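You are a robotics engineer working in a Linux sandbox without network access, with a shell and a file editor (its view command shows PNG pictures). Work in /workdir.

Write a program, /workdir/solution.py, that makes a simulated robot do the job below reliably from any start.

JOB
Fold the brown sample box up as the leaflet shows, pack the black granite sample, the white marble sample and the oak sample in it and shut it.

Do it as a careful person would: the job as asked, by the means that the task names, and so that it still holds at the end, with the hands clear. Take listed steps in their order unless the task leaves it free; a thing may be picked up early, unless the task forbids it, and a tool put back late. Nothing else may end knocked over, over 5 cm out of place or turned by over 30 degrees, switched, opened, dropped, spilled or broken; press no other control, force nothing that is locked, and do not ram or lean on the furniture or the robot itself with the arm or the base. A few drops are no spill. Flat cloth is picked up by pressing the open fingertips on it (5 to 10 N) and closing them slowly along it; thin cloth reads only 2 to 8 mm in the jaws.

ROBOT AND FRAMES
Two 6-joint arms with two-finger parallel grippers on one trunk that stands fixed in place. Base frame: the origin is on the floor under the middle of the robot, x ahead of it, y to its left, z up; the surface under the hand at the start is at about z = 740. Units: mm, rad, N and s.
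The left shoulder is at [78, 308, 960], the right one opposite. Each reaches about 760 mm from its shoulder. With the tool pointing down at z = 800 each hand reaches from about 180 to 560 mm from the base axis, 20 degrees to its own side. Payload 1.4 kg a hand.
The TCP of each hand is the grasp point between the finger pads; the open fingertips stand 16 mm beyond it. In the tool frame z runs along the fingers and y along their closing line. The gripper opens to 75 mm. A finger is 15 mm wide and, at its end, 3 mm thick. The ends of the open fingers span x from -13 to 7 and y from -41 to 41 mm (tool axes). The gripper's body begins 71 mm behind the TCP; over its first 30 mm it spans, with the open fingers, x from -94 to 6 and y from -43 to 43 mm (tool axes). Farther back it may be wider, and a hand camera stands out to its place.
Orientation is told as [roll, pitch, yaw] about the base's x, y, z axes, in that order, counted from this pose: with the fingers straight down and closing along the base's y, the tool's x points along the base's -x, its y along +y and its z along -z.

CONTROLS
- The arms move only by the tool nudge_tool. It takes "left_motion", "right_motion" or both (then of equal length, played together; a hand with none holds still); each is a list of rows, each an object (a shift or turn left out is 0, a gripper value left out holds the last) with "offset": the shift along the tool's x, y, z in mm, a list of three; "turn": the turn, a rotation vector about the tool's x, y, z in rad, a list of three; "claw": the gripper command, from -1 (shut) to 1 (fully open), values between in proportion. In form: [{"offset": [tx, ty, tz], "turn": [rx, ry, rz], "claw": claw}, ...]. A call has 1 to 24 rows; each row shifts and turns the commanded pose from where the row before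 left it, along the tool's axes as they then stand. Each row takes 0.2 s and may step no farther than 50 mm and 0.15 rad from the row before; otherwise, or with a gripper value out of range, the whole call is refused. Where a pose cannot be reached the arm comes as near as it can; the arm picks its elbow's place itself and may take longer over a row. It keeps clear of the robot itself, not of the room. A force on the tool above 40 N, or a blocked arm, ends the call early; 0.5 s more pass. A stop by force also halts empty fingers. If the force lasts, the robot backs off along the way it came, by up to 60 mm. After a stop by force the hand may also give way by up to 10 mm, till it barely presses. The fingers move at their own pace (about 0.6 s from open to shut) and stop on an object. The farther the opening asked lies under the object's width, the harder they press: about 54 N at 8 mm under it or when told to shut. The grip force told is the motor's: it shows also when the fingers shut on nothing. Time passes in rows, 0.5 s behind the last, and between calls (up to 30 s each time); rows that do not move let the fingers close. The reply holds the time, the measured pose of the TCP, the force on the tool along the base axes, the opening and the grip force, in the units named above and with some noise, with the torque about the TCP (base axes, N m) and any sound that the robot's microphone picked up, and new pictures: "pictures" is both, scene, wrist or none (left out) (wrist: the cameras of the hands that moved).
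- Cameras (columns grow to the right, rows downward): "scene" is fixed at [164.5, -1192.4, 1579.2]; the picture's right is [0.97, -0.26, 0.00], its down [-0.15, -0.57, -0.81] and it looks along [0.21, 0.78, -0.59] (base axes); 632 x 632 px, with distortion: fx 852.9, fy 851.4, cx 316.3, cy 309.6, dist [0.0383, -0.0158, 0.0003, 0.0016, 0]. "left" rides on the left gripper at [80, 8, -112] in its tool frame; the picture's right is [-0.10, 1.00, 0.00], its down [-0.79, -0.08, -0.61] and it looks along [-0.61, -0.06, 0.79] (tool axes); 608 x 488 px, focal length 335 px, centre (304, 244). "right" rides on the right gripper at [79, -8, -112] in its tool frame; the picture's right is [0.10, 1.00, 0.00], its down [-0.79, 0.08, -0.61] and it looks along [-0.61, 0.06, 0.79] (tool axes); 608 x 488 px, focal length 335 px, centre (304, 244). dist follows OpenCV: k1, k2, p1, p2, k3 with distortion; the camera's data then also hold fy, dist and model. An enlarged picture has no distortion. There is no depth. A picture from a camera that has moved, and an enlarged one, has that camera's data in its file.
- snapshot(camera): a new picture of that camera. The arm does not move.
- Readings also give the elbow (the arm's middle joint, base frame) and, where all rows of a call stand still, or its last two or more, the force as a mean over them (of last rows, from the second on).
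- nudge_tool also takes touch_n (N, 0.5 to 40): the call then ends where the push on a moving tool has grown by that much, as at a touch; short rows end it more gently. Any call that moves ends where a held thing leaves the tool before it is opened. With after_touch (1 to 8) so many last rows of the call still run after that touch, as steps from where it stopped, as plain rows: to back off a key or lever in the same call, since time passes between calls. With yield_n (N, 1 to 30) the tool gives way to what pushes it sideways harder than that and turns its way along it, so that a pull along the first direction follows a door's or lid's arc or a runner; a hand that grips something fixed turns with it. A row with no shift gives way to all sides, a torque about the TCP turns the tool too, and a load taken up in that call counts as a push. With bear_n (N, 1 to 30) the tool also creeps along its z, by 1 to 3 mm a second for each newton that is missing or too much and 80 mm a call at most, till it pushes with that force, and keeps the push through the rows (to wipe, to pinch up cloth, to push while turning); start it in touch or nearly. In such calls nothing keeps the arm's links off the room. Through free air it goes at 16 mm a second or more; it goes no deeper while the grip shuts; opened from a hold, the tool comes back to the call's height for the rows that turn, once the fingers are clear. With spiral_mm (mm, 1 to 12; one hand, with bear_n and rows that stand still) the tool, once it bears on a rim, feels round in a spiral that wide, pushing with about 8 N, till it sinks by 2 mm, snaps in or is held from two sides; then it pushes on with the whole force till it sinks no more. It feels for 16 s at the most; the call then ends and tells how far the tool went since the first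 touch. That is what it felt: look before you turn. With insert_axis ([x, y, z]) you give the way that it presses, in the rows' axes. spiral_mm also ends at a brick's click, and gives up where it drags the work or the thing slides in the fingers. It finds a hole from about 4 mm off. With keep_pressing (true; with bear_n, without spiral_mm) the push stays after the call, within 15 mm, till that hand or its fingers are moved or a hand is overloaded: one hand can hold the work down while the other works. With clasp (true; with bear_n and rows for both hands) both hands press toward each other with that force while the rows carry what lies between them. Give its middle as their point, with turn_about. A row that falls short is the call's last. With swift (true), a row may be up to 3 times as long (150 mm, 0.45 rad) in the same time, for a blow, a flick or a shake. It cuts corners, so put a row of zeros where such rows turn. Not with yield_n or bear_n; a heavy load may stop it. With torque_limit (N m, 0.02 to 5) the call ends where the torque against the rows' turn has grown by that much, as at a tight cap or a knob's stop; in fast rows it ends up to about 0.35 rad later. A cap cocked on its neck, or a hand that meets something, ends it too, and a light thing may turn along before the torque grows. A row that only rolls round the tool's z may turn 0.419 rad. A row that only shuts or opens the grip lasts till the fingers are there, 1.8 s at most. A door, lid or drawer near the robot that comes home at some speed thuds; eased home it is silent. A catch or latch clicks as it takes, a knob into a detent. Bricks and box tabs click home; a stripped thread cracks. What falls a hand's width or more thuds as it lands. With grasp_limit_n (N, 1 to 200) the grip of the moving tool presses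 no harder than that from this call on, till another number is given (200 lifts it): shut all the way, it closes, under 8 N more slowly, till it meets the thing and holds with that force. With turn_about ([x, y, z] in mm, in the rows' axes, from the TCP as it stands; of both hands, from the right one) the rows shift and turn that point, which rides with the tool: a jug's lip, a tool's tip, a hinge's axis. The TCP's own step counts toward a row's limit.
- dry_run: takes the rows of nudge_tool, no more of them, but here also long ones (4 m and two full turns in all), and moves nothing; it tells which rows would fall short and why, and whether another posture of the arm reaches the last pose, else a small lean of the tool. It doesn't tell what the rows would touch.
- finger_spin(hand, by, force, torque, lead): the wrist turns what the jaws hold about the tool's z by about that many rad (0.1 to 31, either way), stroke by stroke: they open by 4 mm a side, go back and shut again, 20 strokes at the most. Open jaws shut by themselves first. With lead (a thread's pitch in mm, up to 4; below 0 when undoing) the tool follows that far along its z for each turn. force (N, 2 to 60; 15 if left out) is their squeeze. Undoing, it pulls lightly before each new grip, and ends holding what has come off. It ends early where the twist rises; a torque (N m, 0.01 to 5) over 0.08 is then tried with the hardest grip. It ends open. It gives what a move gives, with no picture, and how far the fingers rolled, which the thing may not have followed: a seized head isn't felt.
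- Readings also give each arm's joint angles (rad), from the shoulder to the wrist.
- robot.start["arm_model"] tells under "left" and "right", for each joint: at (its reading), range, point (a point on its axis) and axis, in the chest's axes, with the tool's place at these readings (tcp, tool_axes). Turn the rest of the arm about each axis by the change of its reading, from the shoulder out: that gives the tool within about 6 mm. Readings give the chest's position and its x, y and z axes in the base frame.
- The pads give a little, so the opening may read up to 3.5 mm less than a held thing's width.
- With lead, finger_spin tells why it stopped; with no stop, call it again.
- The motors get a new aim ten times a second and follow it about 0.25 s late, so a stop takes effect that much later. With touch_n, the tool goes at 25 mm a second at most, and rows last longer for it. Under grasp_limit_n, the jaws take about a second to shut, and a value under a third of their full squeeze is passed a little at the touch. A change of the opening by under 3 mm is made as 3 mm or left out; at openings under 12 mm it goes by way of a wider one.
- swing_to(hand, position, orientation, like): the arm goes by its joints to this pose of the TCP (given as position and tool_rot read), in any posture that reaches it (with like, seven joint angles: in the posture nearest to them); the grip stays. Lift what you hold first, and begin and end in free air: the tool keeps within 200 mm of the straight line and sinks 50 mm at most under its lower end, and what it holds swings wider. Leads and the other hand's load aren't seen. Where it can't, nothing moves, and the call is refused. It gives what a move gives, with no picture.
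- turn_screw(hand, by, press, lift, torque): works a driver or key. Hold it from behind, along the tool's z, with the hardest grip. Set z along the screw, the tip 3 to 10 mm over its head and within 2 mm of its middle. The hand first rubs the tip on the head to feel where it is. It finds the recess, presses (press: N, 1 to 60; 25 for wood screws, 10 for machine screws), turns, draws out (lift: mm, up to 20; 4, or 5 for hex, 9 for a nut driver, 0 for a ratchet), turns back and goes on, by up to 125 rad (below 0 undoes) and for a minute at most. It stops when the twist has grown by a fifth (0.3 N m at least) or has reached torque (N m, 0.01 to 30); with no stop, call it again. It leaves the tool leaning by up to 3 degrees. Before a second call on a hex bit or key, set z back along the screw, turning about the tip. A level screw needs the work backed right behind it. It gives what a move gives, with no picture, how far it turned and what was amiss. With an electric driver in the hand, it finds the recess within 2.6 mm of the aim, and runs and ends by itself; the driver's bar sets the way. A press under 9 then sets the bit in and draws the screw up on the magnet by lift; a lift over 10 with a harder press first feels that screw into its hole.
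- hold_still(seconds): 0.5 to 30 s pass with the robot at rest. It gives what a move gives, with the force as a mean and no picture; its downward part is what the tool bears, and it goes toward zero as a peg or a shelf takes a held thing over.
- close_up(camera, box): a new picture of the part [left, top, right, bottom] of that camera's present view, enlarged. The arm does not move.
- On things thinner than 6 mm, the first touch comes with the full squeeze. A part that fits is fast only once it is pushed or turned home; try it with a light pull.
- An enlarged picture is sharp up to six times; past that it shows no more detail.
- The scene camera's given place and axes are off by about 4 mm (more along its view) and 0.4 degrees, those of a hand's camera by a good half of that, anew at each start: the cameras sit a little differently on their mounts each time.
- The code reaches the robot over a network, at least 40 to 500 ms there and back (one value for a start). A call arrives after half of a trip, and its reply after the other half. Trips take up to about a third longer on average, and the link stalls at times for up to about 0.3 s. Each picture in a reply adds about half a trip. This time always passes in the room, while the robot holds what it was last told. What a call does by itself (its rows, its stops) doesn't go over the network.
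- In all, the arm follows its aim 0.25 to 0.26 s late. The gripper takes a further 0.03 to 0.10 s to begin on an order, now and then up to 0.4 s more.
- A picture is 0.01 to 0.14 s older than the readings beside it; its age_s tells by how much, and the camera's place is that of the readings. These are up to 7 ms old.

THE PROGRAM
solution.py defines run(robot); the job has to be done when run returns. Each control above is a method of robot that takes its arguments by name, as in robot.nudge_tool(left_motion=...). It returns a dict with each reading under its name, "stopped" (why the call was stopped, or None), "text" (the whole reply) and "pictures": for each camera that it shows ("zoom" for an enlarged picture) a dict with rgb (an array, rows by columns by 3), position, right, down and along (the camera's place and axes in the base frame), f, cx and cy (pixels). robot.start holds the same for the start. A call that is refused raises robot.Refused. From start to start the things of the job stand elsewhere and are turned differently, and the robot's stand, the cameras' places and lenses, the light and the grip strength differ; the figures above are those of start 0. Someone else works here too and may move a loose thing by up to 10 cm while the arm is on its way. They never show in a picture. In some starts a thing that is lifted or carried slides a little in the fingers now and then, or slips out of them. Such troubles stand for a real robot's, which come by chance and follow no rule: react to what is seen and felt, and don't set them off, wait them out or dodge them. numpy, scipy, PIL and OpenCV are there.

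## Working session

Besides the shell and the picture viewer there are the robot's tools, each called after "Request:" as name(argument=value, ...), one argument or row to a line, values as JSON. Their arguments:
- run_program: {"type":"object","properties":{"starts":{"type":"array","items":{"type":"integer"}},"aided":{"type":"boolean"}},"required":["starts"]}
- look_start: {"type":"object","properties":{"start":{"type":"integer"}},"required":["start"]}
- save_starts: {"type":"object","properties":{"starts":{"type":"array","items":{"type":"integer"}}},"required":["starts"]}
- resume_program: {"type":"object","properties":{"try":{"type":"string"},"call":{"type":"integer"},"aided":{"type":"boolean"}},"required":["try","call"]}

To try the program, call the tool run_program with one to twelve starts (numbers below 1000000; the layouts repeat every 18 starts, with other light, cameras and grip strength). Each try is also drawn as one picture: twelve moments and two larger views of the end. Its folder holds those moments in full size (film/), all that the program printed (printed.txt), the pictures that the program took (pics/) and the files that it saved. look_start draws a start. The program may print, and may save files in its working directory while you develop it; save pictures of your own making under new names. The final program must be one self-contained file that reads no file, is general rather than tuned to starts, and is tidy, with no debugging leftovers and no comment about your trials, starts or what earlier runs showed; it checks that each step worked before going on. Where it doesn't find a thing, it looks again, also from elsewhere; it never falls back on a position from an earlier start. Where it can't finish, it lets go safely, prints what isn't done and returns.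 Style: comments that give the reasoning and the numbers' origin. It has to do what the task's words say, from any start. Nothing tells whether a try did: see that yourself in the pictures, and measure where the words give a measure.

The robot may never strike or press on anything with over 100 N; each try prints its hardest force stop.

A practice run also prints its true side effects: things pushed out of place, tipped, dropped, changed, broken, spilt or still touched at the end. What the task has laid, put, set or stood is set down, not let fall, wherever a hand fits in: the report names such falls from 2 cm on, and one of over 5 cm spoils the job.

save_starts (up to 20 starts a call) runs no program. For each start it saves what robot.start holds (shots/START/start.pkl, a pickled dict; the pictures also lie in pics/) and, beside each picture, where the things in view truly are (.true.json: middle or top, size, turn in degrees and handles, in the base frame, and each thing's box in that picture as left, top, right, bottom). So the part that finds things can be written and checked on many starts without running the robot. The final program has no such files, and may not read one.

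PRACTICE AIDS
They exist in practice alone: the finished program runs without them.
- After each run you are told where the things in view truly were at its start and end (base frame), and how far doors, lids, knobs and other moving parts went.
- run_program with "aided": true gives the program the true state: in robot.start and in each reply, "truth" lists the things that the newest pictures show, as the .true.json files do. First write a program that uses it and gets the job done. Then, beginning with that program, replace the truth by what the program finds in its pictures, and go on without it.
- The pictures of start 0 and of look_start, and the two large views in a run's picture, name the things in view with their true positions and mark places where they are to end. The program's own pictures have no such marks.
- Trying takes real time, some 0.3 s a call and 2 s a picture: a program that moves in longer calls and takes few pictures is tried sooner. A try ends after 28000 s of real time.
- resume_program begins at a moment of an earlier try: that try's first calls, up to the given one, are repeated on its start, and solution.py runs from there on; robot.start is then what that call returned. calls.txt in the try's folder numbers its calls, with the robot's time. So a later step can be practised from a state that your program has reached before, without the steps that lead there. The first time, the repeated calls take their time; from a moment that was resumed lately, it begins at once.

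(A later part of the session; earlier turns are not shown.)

```bash
cd /workdir && cat src/g_room.py src/h_track.py src/k_stance.py src/l_site.py
```

```text
# ---------------------------------------------------------------- the table and what stands on it
CELL, CORNER, CELLS = 10.0, A([-200.0, -900.0]), (110, 160)
GRID = np.stack([*np.meshgrid(*(CORNER[i] + CELL * np.arange(CELLS[i]) for i in (0, 1)), indexing="ij"), np.full(CELLS, TABLE)], -1)


def depth_map(inside):
    """How far each cell of the table's plane lies inside a region (below 0: outside)."""
    a, b = (cv2.distanceTransform(m.astype(np.uint8), cv2.DIST_L2, 5) for m in (inside, ~inside))
    return CELL * (a - b - 0.5 * np.sign(a - b))


def look_up(field, P):
    return map_coordinates(field, np.moveaxis((P[..., :2] - CORNER) / CELL, -1, 0), order=1, mode="nearest")


def rectangle(half_x, half_y, step):
    """Points round a rectangle about the origin, and their outward normals."""
    P, N = [], []
    for axis, (along, across) in enumerate(((half_x, half_y), (half_y, half_x))):
        for side in (1, -1):
            normal = side * np.eye(3)[1 - axis]
            for t in np.linspace(-0.8, 0.8, round(2 * along / step)):
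                P.append(t * along * np.eye(3)[axis] + across * normal)
                N.append(normal)
    return A(P), A(N)


def colour_field(view, kind):
    """+1 where a picture has the colour of a kind of thing, -1 where it hasn't, 0 where it can't tell."""
    if kind == "oak":
        return np.clip((view.warmth - 0.73) / 0.08, -1, 1) * view.open
    grey = (np.abs(view.warmth) < 0.25) & ~view.table
    dark = view.light < 0.6 * np.percentile(view.light[view.open > 0], 70)
    return np.where(grey, 2.0 * dark - 1 if kind == "black" else ~dark, -1) * view.open


def find_leaflet(views):
    """Blocks for the leaflet: a white board, 420 mm wide, that leans back from its foot to a height of 265 mm."""
    P, N = rectangle(80, 210, 10)
    lean = Ry(-64)
    P, N = (P[N[:, 0] < 1] + 80 * EX) @ lean.T + TABLE * EZ, N[N[:, 0] < 1] @ lean.T
    pose, score = search([(view, colour_field(view, "white"), P, N) for view in views],
                         pose_grid(range(300, 900, 30), range(-600, 601, 30), range(-60, 61, 10)), 28, 200)
    foot, R = A([*pose[:2], TABLE]), Rz(pose[2])
    return [block(foot + R @ lean @ [150, 0, -50], [150, 210, 50], R @ lean)] if score > len(P) else []


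SAMPLES = ("black", "white", "oak")
SAMPLE_HALF, SAMPLE_THICK, BOARD = (30, 25), 20, 12


def find_sample(views, kind, places, foot=TABLE + BOARD):
    """Pose of a sample near one of the places (x, y; 14 mm apart), or None."""
    P, N = rectangle(*SAMPLE_HALF, 6)
    low, top = P + foot * EZ, P + (foot + SAMPLE_THICK) * EZ
    fields = [(view, colour_field(view, kind)) for view in views]
    pose = search([(*pair, np.vstack([low, top]), np.vstack([N, N])) for pair in fields],
                  np.vstack([np.c_[places, np.full(len(places), turn)] for turn in range(0, 180, 30)]), 11, 45)[0]
    rings = placed(pose[None], A([top - 6 * N, (low + top) / 2 + 16 * N]))[0]
    in_sight = sum(view.at(view.open, rings).mean(1) for view in views)
    inside, outside = sum(view.at(field, rings).mean(1) for view, field in fields) / (in_sight + 1e-6)
    return pose if in_sight[0] > 0.6 and inside > 0.4 and outside < -0.3 else None


def around(centre, radius):
    places = pose_grid(*[np.arange(-radius, radius + 1, 14)] * 2)
    return centre[:2] + places[np.linalg.norm(places, axis=1) <= radius]


def map_table(rig, views, box):
    """Where the table is firm (within its edges) and where it is clear of other things."""
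    seen, bare = (sum(view.at(field(view), GRID).astype(int) for view in views) for field in (lambda v: v.open, lambda v: v.table))
    bare = (bare > 0.3 * seen).astype(np.uint8)
    blank = np.zeros_like(bare)
    for name, panel in PANELS.items():
        corners = A([box.on(name, *corner)[1::-1] for corner in panel.outline])
        cv2.fillPoly(blank, [np.round((corners - CORNER[::-1]) / CELL).astype(np.int32)], 1)
    cell = np.ones((3, 3), np.uint8)
    labels = cv2.connectedComponents(cv2.morphologyEx(cv2.morphologyEx(cv2.morphologyEx(bare, cv2.MORPH_OPEN, cell[1:, 1:]) * bare | blank, cv2.MORPH_CLOSE, cell), cv2.MORPH_OPEN, cell))[1]
    bare = labels == np.bincount(labels[blank > 0]).argmax()
    firm = np.zeros_like(blank)
    cv2.fillConvexPoly(firm, cv2.convexHull(np.argwhere(bare & (cv2.dilate(blank, cell) == 0))[:, ::-1].astype(np.int32)), 1)
    rig.firm = depth_map(firm > 0)
    rig.clear = depth_map(cv2.morphologyEx(firm * ~bare * (GRID[..., 0] > 180), cv2.MORPH_OPEN, np.ones((5, 5), np.uint8)) == 0)


# ---------------------------------------------------------------- keeping track of the box
SLACK = np.r_[1.5, 1.5, 1.5, np.radians([0.4, 0.4, 0.4])]
OWN_SLACK = np.r_[0.3, 0.3, 1.5, np.radians([0.3, 0.3, 0.1])]


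def spread_of(loose, pose=(10, 10, 3)):
    return np.r_[pose, [(loose[name][1] - loose[name][0]) / 4 if name in loose else 1.0 for name in NAMES]]


def agreement(views, box, panels):
    """How well the pictures show these panels' edges, and how much brown the whole box covers (25 pixels count as an edge point)."""
    score = 0
    for view in views:
        shape = np.zeros_like(view.open)
        for origin, axes, panel in zip(box.origins, box.axes, PANELS.values()):
            cv2.fillConvexPoly(shape, view.project(origin + panel.outline @ axes[:, :2].T).astype(np.int32), 1)
        score += Edges(view, box, panels).support().sum() + cv2.mean(view.card, shape)[0] * cv2.countNonZero(shape) / 25
    return score


def outline_share(view, box):
    """The share of the box's outline against the table that a picture shows where it should be."""
    e = Edges(view, box)
    hits = e.support()[e.seen & ~e.backed] > 0
    return (hits.sum() + 4) / (len(hits) + 5)


def fit_box(views, box, loose, reach):
    """The box as the pictures show it, if it has slid by up to reach and its loose creases {name: (from, to)} have moved."""
    for view in views:
        view.p, view.R = view.home
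    known = ~MOVES_WITH[:, [NAMES.index(name) for name in loose if np.ptp(loose[name]) > 30]].any(1)
    step = max(6, reach / 8)
    shifts, turns = np.arange(-reach, reach + 1, step), np.linspace(-1, 1, 2 * int(reach / step) + 1) * reach / 3
    pose = search(outline_parts(views, box, known), box.pose + pose_grid(shifts, shifts, turns), step, 150)[0]
    box = refine(views, Box(pose, box.angles), spread_of({}), [SLACK] * len(views), (6, 4, 3), known)[0]
    wide = [name for name in loose if np.ptp(loose[name]) > 30]
    chained = [(PANELS[name].parent, name) for name in wide if PANELS[name].parent in wide]
    for names in chained + [(name,) for name in loose] * min(2, len(loose)):
        angles = pose_grid(*(np.arange(loose[name][0], loose[name][1] + 1, 3 if len(names) == 1 else 7) for name in names))
        box = max((box.folded(dict(zip(names, each))) for each in angles), key=lambda b: agreement(views, b, MOVES_WITH[:, NAMES.index(names[0])]))
    return refine(views, box, spread_of(loose), [SLACK] * len(views), (4, 3, 2.5, 2.5))[0]


def information(camera, box):
    """What a picture tells of the box's pose and creases, given that the camera's own place is a little uncertain."""
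    e = Edges(camera, box)
    J, K = (part / (2.5 * e.noise()[:, None]) for part in e.slopes())
    return J.T @ J - J.T @ K @ np.linalg.solve(K.T @ K + np.diag(SLACK ** -2), K.T @ J)


def doubt(H, loose):
    """How many times over the box is less well known than is needed: 1.5 mm, 0.6 degrees, and 1.5 degrees at a crease."""
    sigma = np.sqrt(np.diag(np.linalg.inv(H + np.diag(spread_of(loose) ** -2))))
    return np.log(np.maximum(1, sigma / np.r_[1.5, 1.5, 0.6, [1.5] * len(NAMES)])).sum()


def best_view(rig, box, views, loose):
    """A picture (in a list) from where it adds most to the others, for the least travel."""
    H = sum(information(view, box) for view in views)
    target = np.mean([box.o] + [box.on(name, PANELS[name].length / 2) for name in loose], axis=0)
    still = [name for name, moves in zip(NAMES, MOVES_WITH[:, [NAMES.index(name) for name in loose]].any(1)) if not moves]
    blocks = box.blocks() + [part for t in np.linspace(0, 1, 5)
                             for part in box.folded({name: np.interp(t, (0, 1), loose[name]) for name in loose}).blocks(still)]
    options = []
    for h, arm in rig.arms.items():
        q = viewpoints(rig, h, target, (230, 400), blocks, 55)
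        way = (np.abs(q - arm.aim) * PACE).max(1) + 500 * (rig.gap(h, q, 75, fixed=False) < 20)
        for k in np.argsort(way * rig.rng.uniform(0.3, 1, len(q)))[:25]:
            camera = Camera(rig, h, q[k])
            alike = any(np.linalg.norm(camera.p - view.p) < 100 for view in views)
            options.append((doubt(H + information(camera, box), loose) + way[k] / 1500 + alike, h, q[k]))
    for cost, h, q in sorted(options, key=lambda option: option[0])[:6]:
        for view in look_from(rig, h, [q], blocks):
            return [view]
    return []


def look(rig, expected, loose, hands=(), reach=24):
    """Find out how the box stands after a move that should have left it as expected."""
    box, views = expected, [View(rig, h) for h in hands]
    for attempt in range(4):
        views += best_view(rig, box, views, loose)
        if len(views) > 1:
            for span in (reach, 120):
                box = fit_box(views, expected, loose, span)
                shares = [outline_share(view, box) for view in views]
                if min(shares) > 0.7:
                    break
            if min(shares) > 0.7 and doubt(sum(information(view, box) for view in views), loose) < 0.3 + 0.6 * len(loose):
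                break
    rig.box, rig.loose = Box(box.pose, expected.angles | {name: box.angles[name] for name in loose}), {}
    return rig.box


def glance(rig, h, loose):
    """A last look from the hand that hovers over its work: it finds the box as that hand's own fingers will meet it."""
    view = View(rig, h)
    box = refine([view], rig.box, spread_of({}, (2, 2, 0.5)), [OWN_SLACK], (5, 3, 2.5))[0]
    if outline_share(view, box) < 0.6 and not rig.rechecked:
        before = rig.box.pose
        rig.rechecked = np.linalg.norm((look(rig, rig.box, {}, [h], 120).pose - before) * [1, 1, 3]) < 6
        raise Moved
    rig.rechecked, rig.loose = False, loose
    rig.box = Box(box.pose, rig.box.angles)
    return rig.box


# ---------------------------------------------------------------- choosing how to stand
def finger_edges(sides):
    """Points along the four edges of the fingers from the tips up (measured in close-ups): sides (1, -1) is the shut pair."""
    d = np.arange(0, 50.0, 0.5)
    thick = np.interp(d, [0, 26, 65], [3, 6.3, 20])
    return np.vstack([np.c_[x + 0 * d, s * thick, -d] for x in (6.5, -6.2 - 0.87 * d) for s in sides])


def lowest(R):
    """How far the middle of the fingertips stands over their lowest corner."""
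    return 6.4 * np.abs(R[..., 2, 0]) + 3 * np.abs(R[..., 2, 1])


def against(box, name, u, v, R, sides=(1, -1)):
    """Where the shut fingertips are when they lie behind (u, v) of a panel and touch its outer face or its edge."""
    panel = PANELS[name]
    o, Rp = box.frames[name]
    P = finger_edges(sides) @ R.T @ Rp + [u, v, 0]
    behind = (P[:, 0] <= panel.length) & (P[:, 1] >= panel.lo[1]) & (P[:, 1] <= panel.hi[1])
    return box.on(name, u, v, -CARD / 2 - P[behind, 2].max())


def strain(rig, h, q, room, width, blocks=(), near=(), press=0):
    """Cost of arm postures: joints near their limits, a nearly straight elbow, and little room to the body, the table and the panels."""
    floor = block([0, 0, TABLE - 50], [2000, 2000, 50])
    gap = np.minimum(rig.gap(h, q, width, (), blocks), rig.gap(h, q, width, (), [floor, *near], fingers=False))
    if press:
        gap = np.minimum(gap, rig.gap(h, rig.arms[h].pressing(q, press), width, ()) + 5)
    return (400 * np.maximum(0, 0.2 - room) + 2000 * np.maximum(0, 0.03 - room) + 70 * np.maximum(0, 1 - q[..., 2])
            + 2 * np.maximum(0, 15 - gap) + 20 * np.maximum(0, 3 - gap))


def stance(rig, path, tools, own, spots, blocks, near, width=0.0, hold_width=60.0):
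    """Choose the hand that works, which of the ways (path and tools, with their own costs) it takes, and where and how the other holds.

    blocks are kept clear of the working fingers too, near only of the rest of that hand.
    """
    spot, turn, tilt = pose_grid(range(len(spots)), range(0, 360, 15), (-30, -15, 0, 15, 30)).T
    Rh = rots(EZ, turn) @ rots(EY, tilt) @ DOWN
    ph = spots[spot.astype(int)] + lowest(Rh)[:, None] * EZ
    best = (math.inf,)
    for h in HANDS:
        arm, mate = rig.arms[h], rig.arms[other(h)]
        q, room = arm.ik(path, tools)
        ways = np.argsort(own + 400 * np.maximum(0, 0.2 - room.min(1)))[:80]
        q, cost = q[ways], own[ways] + strain(rig, h, q[ways], room[ways], width, blocks, near).max(1)
        qh, room = mate.ik(ph, Rh)
        holds = np.flatnonzero(room >= min(0.1, room.max()))
        hold = 0.3 * np.abs(tilt[holds]) + strain(rig, mate.name, qh[holds], room[holds], hold_width, [*blocks, *near], press=16)
        qh = A([qh[holds], mate.pressing(qh[holds], 16)])
        for i in np.argsort(cost)[:40]:
            fair, crowded = np.flatnonzero(cost[i] + hold < best[0]), np.zeros(len(holds))
            for posture in q[i]:
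                if len(fair):
                    gap = rig.gap(mate.name, qh[:, fair], hold_width, [(posture, width)], fixed=False).min(0)
                    crowded[fair] = np.maximum(crowded[fair], 0.5 * np.maximum(0, 40 - gap) + 20 * np.maximum(0, 10 - gap))
                    fair = fair[cost[i] + hold[fair] + crowded[fair] < best[0]]
            if len(fair):
                k = fair[np.argmin((hold + crowded)[fair])]
                best = cost[i] + hold[k] + crowded[k], h, ways[i], (ph[holds[k]], Rh[holds[k]])
    return best


def patch(box, name, us, vs):
    """Places on a flat panel for the holding hand."""
    return A([box.on(name, u, v, CARD / 2) for u in us for v in vs])


def leaning(e, lean, tilt, flip):
    """Jaws closing along e; the tool's top leans toward e by lean, and about e by tilt."""
    return rv(cross(EZ, e) * math.radians(lean)) @ rv(e * math.radians(tilt)) @ np.c_[cross(e * flip, -EZ), e * flip, -EZ]


def choose(rig, options, poses, cost, width, blocks=(), near=(), hands=HANDS, press=0):
    """The hand and the option whose poses strain the arm least."""
    table = [poses(*option) for option in options]
    p, R = A([[p for p, R in row] for row in table]), A([[R for p, R in row] for row in table])
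    own, best = A([cost(*option) for option in options]), None
    for h in hands:
        q, room = rig.arms[h].ik(p, R)
        total = own + strain(rig, h, q, room, width, blocks, near, press).max(1)
        if best is None or total.min() < best[0]:
            best = total.min(), h, options[total.argmin()], q[total.argmin()]
    return best


# ---------------------------------------------------------------- where to work
def footprint(box):
    return np.vstack([np.linspace(box.on(name, *a), box.on(name, *b), 2 + int(np.linalg.norm(b - a) / 30))[1:]
                      for name, panel in PANELS.items() for a, b in zip(panel.outline, np.roll(panel.outline, 1, 0))])


def job(hands, table, own, feet, press=0):
    """What a job costs for a stack of poses of the box. table: for each way to do it, the tool's poses in the box's frame."""
    def cost(rig, poses):
        p = placed(poses, A([[p for p, R in row] for row in table]))
        R = np.einsum("bij,okjl->bokil", rots(EZ, poses[:, 2]), A([[R for p, R in row] for row in table]))
        best = np.full(len(poses), 500.0)
        for h in hands:
            q, room = rig.arms[h].ik(p, R)
            rough = own + 400 * np.maximum(0, 0.2 - room).max(-1)
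            fair = np.nonzero(rough < np.minimum(70, rough.min(1, keepdims=True) + 15))
            np.minimum.at(best, fair[0], own[fair[1]] + strain(rig, h, q[fair], room[fair], 70, press=press).max(-1))
        return best + 3 * np.maximum(0, 15 - look_up(rig.firm, placed(poses, feet)).min(1))
    return cost


def stroke_job(name):
    o, Rp = Box([0, 0, 0]).frames[name]
    e = Rp[:, 0]
    options = [(v, tilt, flip) for v in (-15, 15) for tilt in (-10, 0, 10) for flip in (1, -1)]
    table = [[(o + v * Rp[:, 1] - 20 * e + flip * R[:, 1] * w / 2 + 2 * EZ, R)
              for R, w in ((leaning(e, 4, tilt, flip), 75), (leaning(e, -42, tilt, flip), 50))] for v, tilt, flip in options]
    return job(HANDS, table, A([0.9 * abs(tilt) for v, tilt, flip in options]), A([o - 35 * e, o - 10 * e]), 20)


def pack_job():
    options = [(tilt * flip, flip) for tilt in (0, -20) for flip in (1, -1)]
    table = [[(A([*place, TABLE + z]), leaning(EY, 0, *o)) for place, z in zip(PLACES, (10, 80, 80))] for o in options]
    return job(["left"], table, A([0.5 * abs(tilt) for tilt, flip in options]), A([[0, 0, TABLE]]))


def both_hands(x, y, turn, skew=(0, 0)):
    """A job for two hands: the ranges of the box's pose in which stance() finds room for both arms."""
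    def cost(rig, poses):
        lo, hi = A([x, y, turn]).T
        skewed = poses - np.outer((poses[:, :2] - [350, 0]) @ skew, EZ)
        feet = placed(poses, pose_grid((-65, 65), (-80, 80), [TABLE]))
        return (np.abs(skewed - np.clip(skewed, lo, hi)) @ [1, 1, 3] + 0.07 * np.maximum(0, -80 - poses[:, 1])
                + 3 * np.maximum(0, 10 - look_up(rig.firm, feet).min(1)))
    return cost


EARS_JOB = both_hands((350, 400), (-205, 30), (-11, -4), (0, 0.035))
ROLL_JOB = both_hands((300, 415), (-200, 60), (6, 14), (0.1, -0.03))
LID_JOB = both_hands((320, 430), (-200, 75), (0, 12))


def site(rig, box, job, later, turn):
    """The pose of the box, not far from its present one, from which a job (and if cheaply, the later ones) is best done."""
    edge = footprint(Box([0, 0, 0], box.angles))
    now = look_up(rig.clear, placed(box.pose[None], edge)).min()
    best = np.zeros(3)
    for steps in (pose_grid(range(-180, 181, 20), range(-360, 361, 30), np.arange(-90, 91, 7.5)), pose_grid((-10, 0, 10), range(-20, 21, 10), (-2.5, 0, 2.5))):
        d = best + (steps if turn else steps[steps[:, 2] == 0])
        cost = 0.03 * np.linalg.norm(d * [1, 1, 3], axis=1) + 8 * d.any(1)
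        for t in (1, 0.75, 0.5, 0.25):
            way = placed(box.pose + t * d, edge)
            cost = cost + 3 * np.maximum(0, 50 - look_up(rig.firm, way.mean(1)))
            cost = cost + 2 * np.maximum(0, (15 if t == 1 else min(now, 8)) - look_up(rig.clear, way).min(1)) * d.any(1)
            d, cost = d[cost < cost.min() + 60], cost[cost < cost.min() + 60]
        for weight, limit, each in [(1, 500, job)] + [(0.3, 30, each) for each in later]:
            cost = cost + weight * np.minimum(each(rig, box.pose + d), limit)
            keep = np.argsort(cost)[:600]
            d, cost = d[keep], cost[keep]
        best = d[0]
    return box.pose + best
```

```bash
cd /workdir && cat src/m_moves.py
```

```text
# ---------------------------------------------------------------- small moves
def withdraw(rig, h, height=75):
    """Straight up, till the fingertips are over the walls; at the end of the arm's reach the tool tips outward."""
    arm = rig.arms[h]
    p, R = arm.true(arm.aim)
    if p[2] < TABLE + height - 5:
        rig.play({h: rig.line(h, [(p + 4 * EZ, R)], step=4) + rig.line(h, [above(arm, p, R, TABLE + height - p[2])], step=15)}, rest=0)


def above(arm, p, R, lift):
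    Rs = rots(unit(cross(p - arm.base, EZ)), np.arange(0, 40, 2.0)) @ R
    room = arm.ik(p + lift * EZ, Rs)[1]
    return p + lift * EZ, Rs[np.argmax(room >= min(0.04, room.max()))]


def reach(rig, goals, blocks):
    """Bring the hands, one after the other, to goals {hand: (tip, R, claw)}."""
    for h, (p, R, claw) in goals.items():
        arm = rig.arms[h]
        q = arm.ik(*above(arm, p, R, 0))[0]
        move_to(rig, h, q, claw, blocks, stay=h != next(iter(goals)))
        if np.linalg.norm(rig.error(h)) > 6:
            rig.anchor(h)
            rig.play({h: [(q, claw, None)]})


def touch(rig, h, p, R):
    """Set the fingertips down on what lies at p. A push given before they are down would swing the soft wrist aside."""
    arm = rig.arms[h]
    rig.play({h: rig.line(h, [(p + 10 * EZ, R), (p + 7 * EZ, R)], step=15)})
    arm.learn()
    rig.play({h: [(arm.ik(p + k * EZ, R)[0], arm.claw, None) for k in (5, 2.5, 0, -2, -4)]})
    return arm.true()


def hold_down(rig, h, p, R, force=16):
    arm = rig.arms[h]
    p, R = touch(rig, h, p, R)
    rig.play({h: [(arm.ik(p - 1.2 * f * EZ, R)[0], arm.claw, -f * force * EZ) for f in (0.3, 0.7, 1)]}, rest=0)


def clear_of(rig, h, q, blocks):
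    if rig.gap(h, q, 75, fixed=False).min() < 25:
        park(rig, other(h), blocks)


def drag(rig, goal):
    """Slide the flat blank along with the fingertips on it."""
    box, way = rig.box, np.r_[goal[:2] - rig.box.pose[:2], 0]

    def pose(t, x, turn, tilt):
        R = Rz(turn) @ Ry(tilt) @ DOWN
        return box.at(x, -40, CARD + lowest(R)) + t * way, R
    options = pose_grid((-30, 0, 30), range(0, 360, 30), (-20, 0, 20))
    cost, h, option, q = choose(rig, options, lambda *o: [pose(0, *o), pose(1, *o)], lambda x, turn, tilt: 0.2 * abs(x) + 0.5 * abs(tilt), 60)
    arm = rig.arms[h]
    p, R = pose(0, *option)
    clear_of(rig, h, q, box.blocks())
    reach(rig, {h: (p + 70 * EZ, R, claw_of(60))}, box.blocks())
    glance(rig, h, {})
    hold_down(rig, h, p, R, 7)
    p, R = arm.true(arm.aim)
    rig.play({h: rig.line(h, [(p + way - 2 * EZ, R)], step=10, push=7 * (0.3 * unit(way) - EZ))})
    rig.play({h: [(arm.ik(*arm.true())[0], arm.claw, -7 * EZ)]})
    withdraw(rig, h)
    look(rig, Box(goal, box.angles), {}, [h], 48)


def carry(rig, goal, walls=(*SIDES, "front")):
    """Take the box by a wall that stands and slide it to the goal. A side wall is set upright on the way."""
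    box = rig.box
    walls = [name for name in walls if box.angles[name] > (45 if name in rig.done else 65)]
    if not walls:
        return drag(rig, goal)

    def pose(t, angle, wall, v, tilt, flip):
        b = Box(box.pose + t * (goal - box.pose), box.angles | {wall: angle or box.angles[wall]})
        return b.on(wall, 20, v, 3.5 * (wall == "front")), leaning(unit(b.frames[wall][1][:, 2] * [1, 1, 0]), b.angles[wall] - 90, tilt, flip)
    options = [(wall, v, tilt * flip, flip) for wall in walls for v in (-30, 30) for tilt in (-20, 0) for flip in (1, -1)]
    cost, h, option, q = choose(rig, options, lambda *o: [pose(0, None, *o), pose(0.5, 90, *o), pose(1, 90, *o)],
                                lambda wall, v, tilt, flip: 0.3 * abs(tilt) + 8 * ("upright " + wall in rig.done), 45, near=box.blocks())
    arm, wall = rig.arms[h], option[0]
    p, R = pose(0, None, *option)
    clear_of(rig, h, q, box.blocks())
    reach(rig, {h: (p - 55 * R[:, 2], R, claw_of(40))}, box.blocks())
    box = glance(rig, h, {} if rig.clicked else {wall: (60, 90)})
    rig.play({h: rig.line(h, [pose(0, None, *option)], step=15)}, rest=0)
    rig.play({h: [(arm.aim, -1, None)]}, rest=8, grasp_limit_n=10)
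    upright = 90 if rig.clicked else 93
    n = math.ceil(np.linalg.norm((goal - box.pose) * [1, 1, 4]) / 16)
    rig.play({h: rig.line(h, [pose(0, upright, *option)], step=15)
              + [(arm.ik(*pose(t, upright, *option))[0], -1, None) for t in np.linspace(0, 1, n + 1)[1:]]}, rest=max(1, 12 - n))
    rig.play({h: [(arm.aim, claw_of(40), None)]}, grasp_limit_n=200)
    withdraw(rig, h)
    if look(rig, Box(goal, box.angles | dict.fromkeys(rig.loose, 81)), rig.loose, [h]).angles[wall] > 75:
        rig.done.add("upright " + wall)


# ---------------------------------------------------------------- folding
def stroke(rig, name, top, dwell, enough):
    box, panel = rig.box, PANELS[name]
    L = panel.length + (name == "top") * PANELS["inner"].length
    rest = max(0, box.angles[name] + (name == "top") * box.angles["inner"])
    flat = rest < 9
    edge = L * cosd(rest) + 1.5 * sind(rest)
    inside = min(68 - edge, 16 if flat else 35)
    wide = min(inside + edge + (7 if flat else 14), 75)
    lean0 = 2.7 if flat else 2

    def crease():
        o, Rp = box.folded(dict.fromkeys(lineage(name), 0)).frames[name]
        return o, Rp[:, 0], Rp[:, 1]

    def pose(v, lean, tilt, flip):
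        R = leaning(e, lean, tilt, flip)
        return o + v * along - inside * e + flip * R[:, 1] * wide / 2 + (1.5 + 6.4 * abs(R[2, 0])) * EZ, R
    o, e, along = crease()
    cost, h, (v, tilt, flip, end), q = choose(
        rig, pose_grid((-15, 0, 15), range(-25, 26, 5), (1, -1), (-44, -39, -34)),
        lambda v, tilt, flip, end: [pose(v, lean, tilt, flip) for lean in (lean0, end)],
        lambda v, tilt, flip, end: 0.1 * abs(v) + 0.9 * abs(tilt) + 2 * (44 + end), wide, box.blocks([name, *lineage(name)]), press=20)
    arm = rig.arms[h]

    def row(lean, width, claw, press, share=1.0, pull=0.0, deep=0.0):
        R = rv(cross(EZ, e) * math.radians(lean)) @ R0
        half = flip * R[:, 1] * width / 2
        return arm.ik(heel + half - deep * EZ, R)[0], claw_of(claw), np.r_[-press * EZ - pull * e, cross(half, share * press * EZ)]
    p, R = pose(v, lean0, tilt, flip)
    clear_of(rig, h, q, box.blocks())
    reach(rig, {h: (p + 72 * EZ, R, claw_of(wide))}, box.blocks())
    box = glance(rig, h, {name: (0, 36 if name == "top" else min(111, 3 * rest + 60))})
    o, e, along = crease()
    p, R0 = touch(rig, h, *pose(v, lean0, tilt, flip))
    heel = p - flip * R0[:, 1] * arm.width / 2
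    if flat:
        rig.play({h: [row(0, arm.width, 0 if t == 1 else wide, 20 * t, 0.5, deep=1.2 * t) for t in (0.3, 0.7, 1)]}, rest=8, grasp_limit_n=13)
    else:
        rig.play({h: [row(0, w, 0, 15 * t, deep=1.2 * t) for w, t in zip(np.linspace(wide, inside + edge, 4), (0.3, 0.7, 1, 1))]}, rest=6, grasp_limit_n=7)
    p, R0 = arm.true()
    heel, w = p - flip * R0[:, 1] * arm.width / 2, arm.width
    d, turn = max(0, w - edge) if rest < 50 else (o - heel) @ e, end - lean0
    slope = math.degrees(math.atan2(L * sind(rest), w))

    def width_at(lean):
        return (d * cosd(slope - lean) + math.sqrt(max(0, L * L - (d * sind(slope - lean)) ** 2))) * cosd(slope) + w - d - edge
    last = max(5, d * cosd(end) + L * cosd(top + end) + 2 if top + end <= 90 else (d * sind(top) + 3) / sind(top + end))
    if rest >= 50:
        rig.play({h: [row(lean, x, last, 17, 1, 1) for lean, x in zip(np.linspace(0, turn, 9), np.linspace(w, last, 9))]})
    elif w > edge - 6:
        rig.play({h: [row(lean, width_at(lean), last, 20 if flat else 17, 1, 0 if flat else 3.5) for lean in np.linspace(0, turn, 10)]},
                 rest=3)
    else:
        turn = 0
    if turn and last + 7 < arm.width < L - 8 and not flat:
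        rig.play({h: [row(turn, x, last, f) for x, f in zip(np.linspace(arm.width, last, 5), (3, 7, 11, 15, 15))]}, grasp_limit_n=15)
    doubled = turn and arm.width < L - 8 and not flat
    if doubled:
        rig.call("hold_still", seconds=dwell)
    rig.play({h: [row(turn, x, x, 10) for x in np.linspace(arm.width, wide, 4)[1:]] + [row(lean, wide, wide, 4) for lean in np.linspace(turn, 0, 4)[1:]]},
             rest=0, grasp_limit_n=200)
    withdraw(rig, h)
    box = look(rig, box.folded({name: min(85, 2 * rest + 15)}), rig.loose, [h])
    if box.angles[name] > enough - 6 * (doubled and rest > 36):
        rig.done.add(name)


def fold_ear(rig, name):
    box, panel, top = rig.box, PANELS[name], 158
    side, start = panel.parent, box.angles[name]
    v = -6 * np.sign(box.frames[name][1][2, 1])

    def sweep(first, last, n):
        return [box.folded({name: a}) for a in np.linspace(first, last, n)]

    def out(b):
        return panel.length - np.interp(b.angles[name], [0, 60], [7, 17])
    few = sweep(start, top, 5)
    way, tilt = rig.rng.uniform(0, 2 * math.pi, 500), rig.rng.uniform(0, 30, 500)
    tools = rots(np.c_[np.cos(way), np.sin(way), 0 * way], tilt) @ rots(EZ, rig.rng.uniform(0, 360, 500)) @ DOWN
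    # The slanted edge of the fingers overhangs by 41 degrees, so it must not be what pushes.
    slanted = np.maximum(0, -(tools[:, :, 0] @ A([b.frames[name][1][:, 2] for b in few]).T).min(1) - 0.25)
    cost, h, k, (ph, Rh) = stance(rig, A([box.on(name, out(box), v, -25) + 45 * EZ] + [b.on(name, out(b), v, -8) for b in few]),
                                  tools[:, None], 0.7 * tilt + 150 * slanted,
                                  patch(box, "front", (-10, 30, 70), (-40, 0, 40)) if "back" in name else patch(box, "lid", (10, 60, 110), (-45, 0, 45)),
                                  box.blocks([name, side]), box.blocks() + few[-1].blocks())
    arm, R = rig.arms[h], tools[k]

    def behind():
        return against(box, name, out(box), v, R) - 12 * unit(box.frames[name][1][:, 2] * [1, 1, 0])
    reach(rig, {other(h): (ph + 70 * EZ, Rh, claw_of(60)), h: (behind() + 50 * EZ, R, -1)}, box.blocks())
    box = glance(rig, h, {side: (60, 90), name: (0, 120)})
    hold_down(rig, other(h), ph, Rh, 10)
    rig.done.discard("upright " + side)
    rig.play({h: rig.line(h, [(behind(), R)], step=15) + [(arm.ik(against(b, name, out(b), v, R), R)[0], -1, 0.6 * b.frames[name][1][:, 2])
                                                          for b in sweep(start, top, math.ceil((top - start) / 11) + 1)]}, rest=12)
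    rig.play({h: [(arm.ik(against(b, name, out(b), v, R), R)[0], -1, None) for b in sweep(top, 65, 5)]}, rest=0)
    withdraw(rig, h)
    withdraw(rig, other(h))
    if look(rig, box.folded({name: 85, side: 76}), rig.loose, HANDS).angles[name] > (75 if "front" in name else 68):
        rig.done.add(name)


# Folds of the front wall, its top and the inner wall; the jaws' opening; the tool's outward lean; its push along y and z.
ROLL = A([(0, 4, 0, 0, 38, -1, 0), (2, 22, 4, 0, 38, -.5, 1), (12, 33, 8, 0, 38, -.7, 1), (30, 33, 8, 40, 38, -1, .7), (50, 33, 8, 56, 38, -1, 0),
          (70, 33, 8, 56, 38, -1, -.3), (88, 34, 8, 56, 38, -1, -.6), (89, 52, 12, 56, 32, -.7, -1.5), (88, 60, 30, 52, 20, 0, -2.5),
          (88, 55, 62, 44, 10, .3, -2.5), (88, 55, 85, 36, 4, .5, -2.5), (88, 55, 97, 29, 0, .5, -2)], float)
PINCH = -60, 26, 0
PALM = A([-88, 0, -87.0])


def roll_path(box):
    """Rows of y and z of the leading fingertip, 12 mm from the inner wall's edge, followed by the last columns of ROLL."""
    least = [0, 17 + 1.1 * box.angles["top"], 8 + 1.1 * box.angles["inner"]]
    path = [(188, 5, 0, 38, 0, 0)]
    for row in ROLL:
        folds = np.maximum(row[:3], np.minimum(least, 62) * (10 < row[0] and row[2] < 40))
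        path.append((*Box([0, 0, 0], dict(zip(("front", "top", "inner"), folds))).on("inner", 34)[1:] + [0, 1 - TABLE], *row[3:]))
    return A(path)


def roll_front(rig):
    box = rig.box
    path = roll_path(box)

    def pose(y, z, width, lean, x, tilt, twist, flip):
        R = leaning(box.R[:, 1], lean, tilt * flip, flip) @ Rz(twist * lean / 38)
        return box.at(x * flip, y, z) + flip * R[:, 1] * width / 2, R
    options = pose_grid((-50, 0, 50), (-20, -10, 0, 10, 20), (-20, 0, 20), (1, -1))
    table = [[pose(*k[:4], *o) for k in path[[0, 5, 7, 9, 11]]] + [pose(56, 20, 28, 0, *PINCH, o[3])] for o in options]
    ps, Rs = A([[p for p, R in row] for row in table]), A([[R for p, R in row] for row in table])
    cost, h, k, (ph, Rh) = stance(rig, ps, Rs, np.abs(options) @ [0.03, 0.4, 0.3, 0], patch(box, "base", (-66, -50), (-30, 0, 30)),
                                  [], box.blocks(["front", "top", "inner"]), 55)
    option, flip = options[k], options[k, 3]
    arm = rig.arms[h]
    first, R = pose(*path[0, :4], *option)
    reach(rig, {other(h): (ph + 70 * EZ, Rh, claw_of(60)), h: (first + 65 * EZ, R, -1)}, box.blocks())
    box = glance(rig, h, {"front": (0, 90), "top": (0, 90), "inner": (0, 90)})
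    Y = box.R[:, 1]
    hold_down(rig, other(h), ph, Rh)
    first, R = pose(*path[0, :4], *option)
    rig.play({h: rig.line(h, [(first + 25 * EZ + 8 * Y, R), (first + 2 * EZ + 4 * Y, R)], step=15)})
    arm.learn()

    def height():
        return arm.tip()[2] - TABLE
    path = np.vstack([np.linspace(a, b, 4)[1:] for a, b in zip(path[:-1], path[1:])])
    rig.play({h: [(arm.ik(*pose(*k[:4], *option))[0], claw_of(k[2]), box.R @ [0, *k[4:]]) for k in path]}, rest=0)
    for f in (7, 11, 15, 19, 22):
        z = height()
        if z < 27:
            break
        y = np.interp(z, [25, 35, 45], [56, 48, 41])
        rig.play({h: [(arm.ik(*pose(y, z + dz, 92 - y, 0, *option))[0], claw_of(92 - y), t * f * (-EZ + max(3, 48 - z) / 60 * Y))
                      for dz, t in [(8, 0)] * (5 if z > 35 else 0) + [(0, 0.3), (-3, 0.7), (-6, 1)]]}, rest=3)
    if height() > 32:
        raise Failed("the inner wall rests on an ear")
    turn = np.linspace((max(19, height()), *option), (20, *PINCH, flip), 7)
    rig.play({h: [(arm.ik(*pose(56, z, 28, 0, *o))[0], claw_of(30), None) for z, *o in [*turn, (15, *turn[-1, 1:]), (11, *turn[-1, 1:])]]})
    low, R = height(), pose(0, 0, 0, 0, *PINCH, flip)[1]

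    def press(f, y, width, rest, **kw):
        F = -f * (EZ + 0.1 * Y)
        push = np.r_[F, cross(R @ PALM, F)] if f else None
        p = pose(y, low, 0, 0, *PINCH, flip)[0]
        rig.play({h: [(arm.ik(p + (F / 12 if f else 3 * EZ) * k, R)[0], claw_of(width), push) for k in (0.9, 1)]}, rest=rest, **kw)
    press(14, 70, 28, 1)
    press(24, 70, 28, 1)
    press(24, 70, 37, 10)
    for attempt in range(6):
        press(0, 70 if attempt == 0 else 78, arm.width, 1)
        press(0, 78, 0, 5, grasp_limit_n=25)
        press(14, 78, 0, 1)
        press(24, 78, 0, 1)
        if not rig.clicked:
            press(24, 78, 9.4, 6, grasp_limit_n=200)
        if not rig.clicked:
            press(24, 78, 22, 6)
        if rig.clicked:
            break
    rig.play({h: [(arm.aim, claw_of(34), arm.push)] * 3 + [(arm.aim, claw_of(34), None)]}, grasp_limit_n=200)
    withdraw(rig, h, 120)
    withdraw(rig, other(h))
    if rig.clicked:
        look(rig, box.folded(LATCHED), {}, HANDS)
    else:
        look(rig, box, rig.loose, HANDS)


def behind_lid(b, lean, tilt, flip, back=22):
    """Shut fingers on the lid's outer face, or hooked under its edge while it overhangs more than they lean."""
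    Y = b.R[:, 1]
    R = leaning(-Y, np.interp(b.angles["back"] + b.angles["lid"], [50, 110], [38, lean]), tilt, flip)
    corner = b.on("lid", PANELS["lid"].length, 0, -CARD / 2)
    hooked = corner + min(22, (corner[2] - TABLE - 6) / -R[2, 2]) * R[:, 2] + 6 * unit(-Y + (Y @ R[:, 2]) * R[:, 2])
    flat = b.on("lid", PANELS["lid"].length - back, 0, -CARD / 2 - 2)
    return (flat if back > 22 or (hooked - flat) @ b.frames["lid"][1][:, 2] > 0 else hooked), R


def raise_lid(rig):
    box = rig.box
    Y = box.R[:, 1]
    turns = ((0, 62), (0, 95), (25, 70), (55, 50))

    def grip(back, flap, tilt, flip):
        return box.folded({"back": back, "lid": 0, "flap": flap}).on("flap", 14), leaning(Y, back + flap - 90, tilt, flip)

    def lift(back, tilt, flip):
        return behind_lid(box.folded({"back": back, "lid": np.interp(back, [10, 90], [0, 20])}), 20, -tilt, -flip)
    options = [(tilt, flip) for tilt in (-20, -10, 0, 10, 20) for flip in (1, -1)]
    table = [[grip(*turn, *o) for turn in turns] + [lift(8, *o), lift(90, *o)] for o in options]
    ps, Rs = A([[p for p, R in row] for row in table]), A([[R for p, R in row] for row in table])
    cost, h, k, (ph, Rh) = stance(rig, ps, Rs, 0.5 * np.abs(options)[:, 0], patch(box, "base", (0, 20, 40), (-30, 0, 30)), [], box.blocks(["flap"]), 40)
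    option = options[k]
    arm = rig.arms[h]
    p, R = grip(*turns[0], *option)
    reach(rig, {other(h): (ph + 70 * EZ, Rh, claw_of(60)), h: (p - 22 * Y + 60 * EZ, R, claw_of(50))}, box.blocks())
    box = glance(rig, h, {"back": (0, 60), "lid": (0, 27), "flap": (24, 75)})
    hold_down(rig, other(h), ph, Rh, 10)
    p, R = grip(*turns[0], *option)
    rig.play({h: rig.line(h, [(p - 22 * Y + 4 * EZ, R)], step=15)}, rest=0)
    rig.play({h: rig.line(h, [(p, R)], step=3, claw=-1)}, rest=4, grasp_limit_n=10)
    rig.play({h: rig.line(h, [grip(*turns[1], *option)], step=15)}, rest=8)
    rig.play({h: rig.line(h, [grip(*turn, *option) for turn in turns[2:]], step=15)}, rest=8)
    rig.play({h: rig.line(h, [grip(20, 50, *option)], step=25)}, rest=0)
    rig.play({h: [(arm.aim, claw_of(45), None)]}, grasp_limit_n=200)
    p, R = arm.true(arm.aim)
    p1, R1 = lift(8, *option)
    rig.play({h: rig.line(h, [(p - 40 * R[:, 2], R)], step=20)}, rest=0)
    rig.play({h: rig.line(h, [(p1 - 70 * Y + 50 * EZ, R1), (p1 - 40 * Y, R1)], step=25, claw=-1)
              + [(arm.ik(*lift(back, *option))[0], -1, None) for back in np.linspace(8, 90, 14)]}, rest=15)
    rig.play({h: [(arm.ik(*lift(back, *option))[0], -1, None) for back in (84, 71, 58, 46, 33)]}, rest=0)
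    p, R = arm.true(arm.aim)
    rig.go(h, p - 45 * Y + 10 * EZ, R, step=25, rest=0)
    withdraw(rig, other(h))
    box = look(rig, box.folded({"back": 36, "lid": 10, "flap": 45}), rig.loose, [other(h)])
    if box.angles["back"] > 20:
        rig.done.add("back wall")


# How far the lid is still open (degrees) and how far its flap is folded, while the left hand tucks it in.
TUCK = A([(19, 45), (21, 70), (23, 100), (17, 105)], float)


def shut_lid(rig):
    box = rig.box
    Y, lid = box.R[:, 1], np.clip(box.angles["lid"], 15, 50)
    turns = [*np.linspace((box.angles["back"] - 8, box.angles["lid"]), (92, lid), 8), *np.linspace((92, lid), (90, 90 - TUCK[0, 0]), 12)[1:]]

    def on_lid(back, lid, *option):
        return behind_lid(box.folded({"back": back, "lid": lid}), 30, *option, np.interp(back + lid, [100, 125], [22, 58]))

    def on_flap(rise, flap, tilt, flip):
        R = leaning(Y, 18, tilt, flip)
        edge = box.folded({"back": 90, "lid": 90 - rise, "flap": flap}).on("flap", PANELS["flap"].length, 0, -CARD / 2)
        return edge + 14 * R[:, 2] + 42 * flip * R[:, 1], R
    options = [(tilt, flip) for tilt in (-20, -10, 0, 10, 20) for flip in (1, -1)]
    cost, h, option, q = choose(rig, options, lambda *o: [on_lid(*turn, *o) for turn in [*turns[::6], (90, 90)]],
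                                lambda tilt, flip: 0.3 * abs(tilt), 0, hands=["right"])
    cost, g, tuck, q = choose(rig, options, lambda *o: [on_flap(*k, *o) for k in TUCK], lambda tilt, flip: 0.5 * abs(tilt), 75, hands=["left"])
    arm, mate = rig.arms[h], rig.arms[g]
    (p, R), (pf, Rf) = on_lid(*turns[0], *option), on_flap(*TUCK[0], *tuck)
    reach(rig, {g: (pf + 25 * Y + 15 * EZ, Rf, 1), h: (p - 40 * Y + 20 * EZ, R, -1)}, box.blocks())
    box = glance(rig, g, {"back": (30, 93), "lid": (0, 105), "flap": (24, 105)})
    rig.play({h: rig.line(h, [(p, R)], step=15) + [(arm.ik(*on_lid(*turn, *option))[0], -1, None) for turn in turns]})
    if rig.error(h)[2] > 12:
        raise Failed("the lid doesn't come down")
    arm.learn()
    rig.go(g, on_flap(*TUCK[0], *tuck)[0] + 10 * Y, Rf)
    mate.learn()

    def together(first, last, n, push):
        way = np.linspace(first, last, n + 1)[1:]
        rig.play({g: [(mate.ik(*on_flap(*k, *tuck))[0], 1, -push * Y) for k in way],
                  h: [(arm.ik(*on_lid(90, 90 - k[0], *option))[0], -1, 1.5 * Y - EZ) for k in way]})
    push = 2.0
    together(TUCK[0], TUCK[1], 5, push)
    together(TUCK[1], TUCK[2], 6, push)
    for attempt in range(4):
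        lack = rig.error(g) @ Y
        if lack < 2:
            break
        push += min(0.15 * lack, 1.5)
        together(TUCK[2], TUCK[2], 2, push)
    together(TUCK[2], TUCK[3], 5, push)
    for press in (3, 6, 9, 12):
        rig.play({h: [(arm.ik(*on_lid(90, 76 + press / 3, *option))[0], -1, 2 * Y - press * EZ)]}, rest=2)
        if arm.tip()[2] < on_lid(90, 80, *option)[0][2]:
            break
    p, R = mate.true()
    rig.play({g: rig.line(g, [(p - 40 * R[:, 2] + 4 * Y, R)], step=6) + [(mate.ik(p - 45 * R[:, 2] + 30 * Y, R)[0], 1, None)],
              h: [(arm.ik(*on_lid(90, lid, *option))[0], -1, 2 * Y - 5 * EZ) for lid in np.linspace(82, 92, 8)]})
    rig.call("hold_still", seconds=12)
    p, R = arm.true(arm.aim)
    rig.play({h: rig.line(h, [(p + 30 * EZ, R)], step=5) + [(arm.ik(*on_lid(90, lid, *option))[0], -1, None) for lid in range(65, -1, -13)]})
    rig.go(h, *on_lid(50, 20, *option), step=25)
    box = look(rig, box.folded({"back": 88, "lid": 90, "flap": 90}), rig.loose, [g])
    if box.angles["back"] > 78 and box.angles["back"] + box.angles["lid"] > 175:
        rig.done.add("lid")
```

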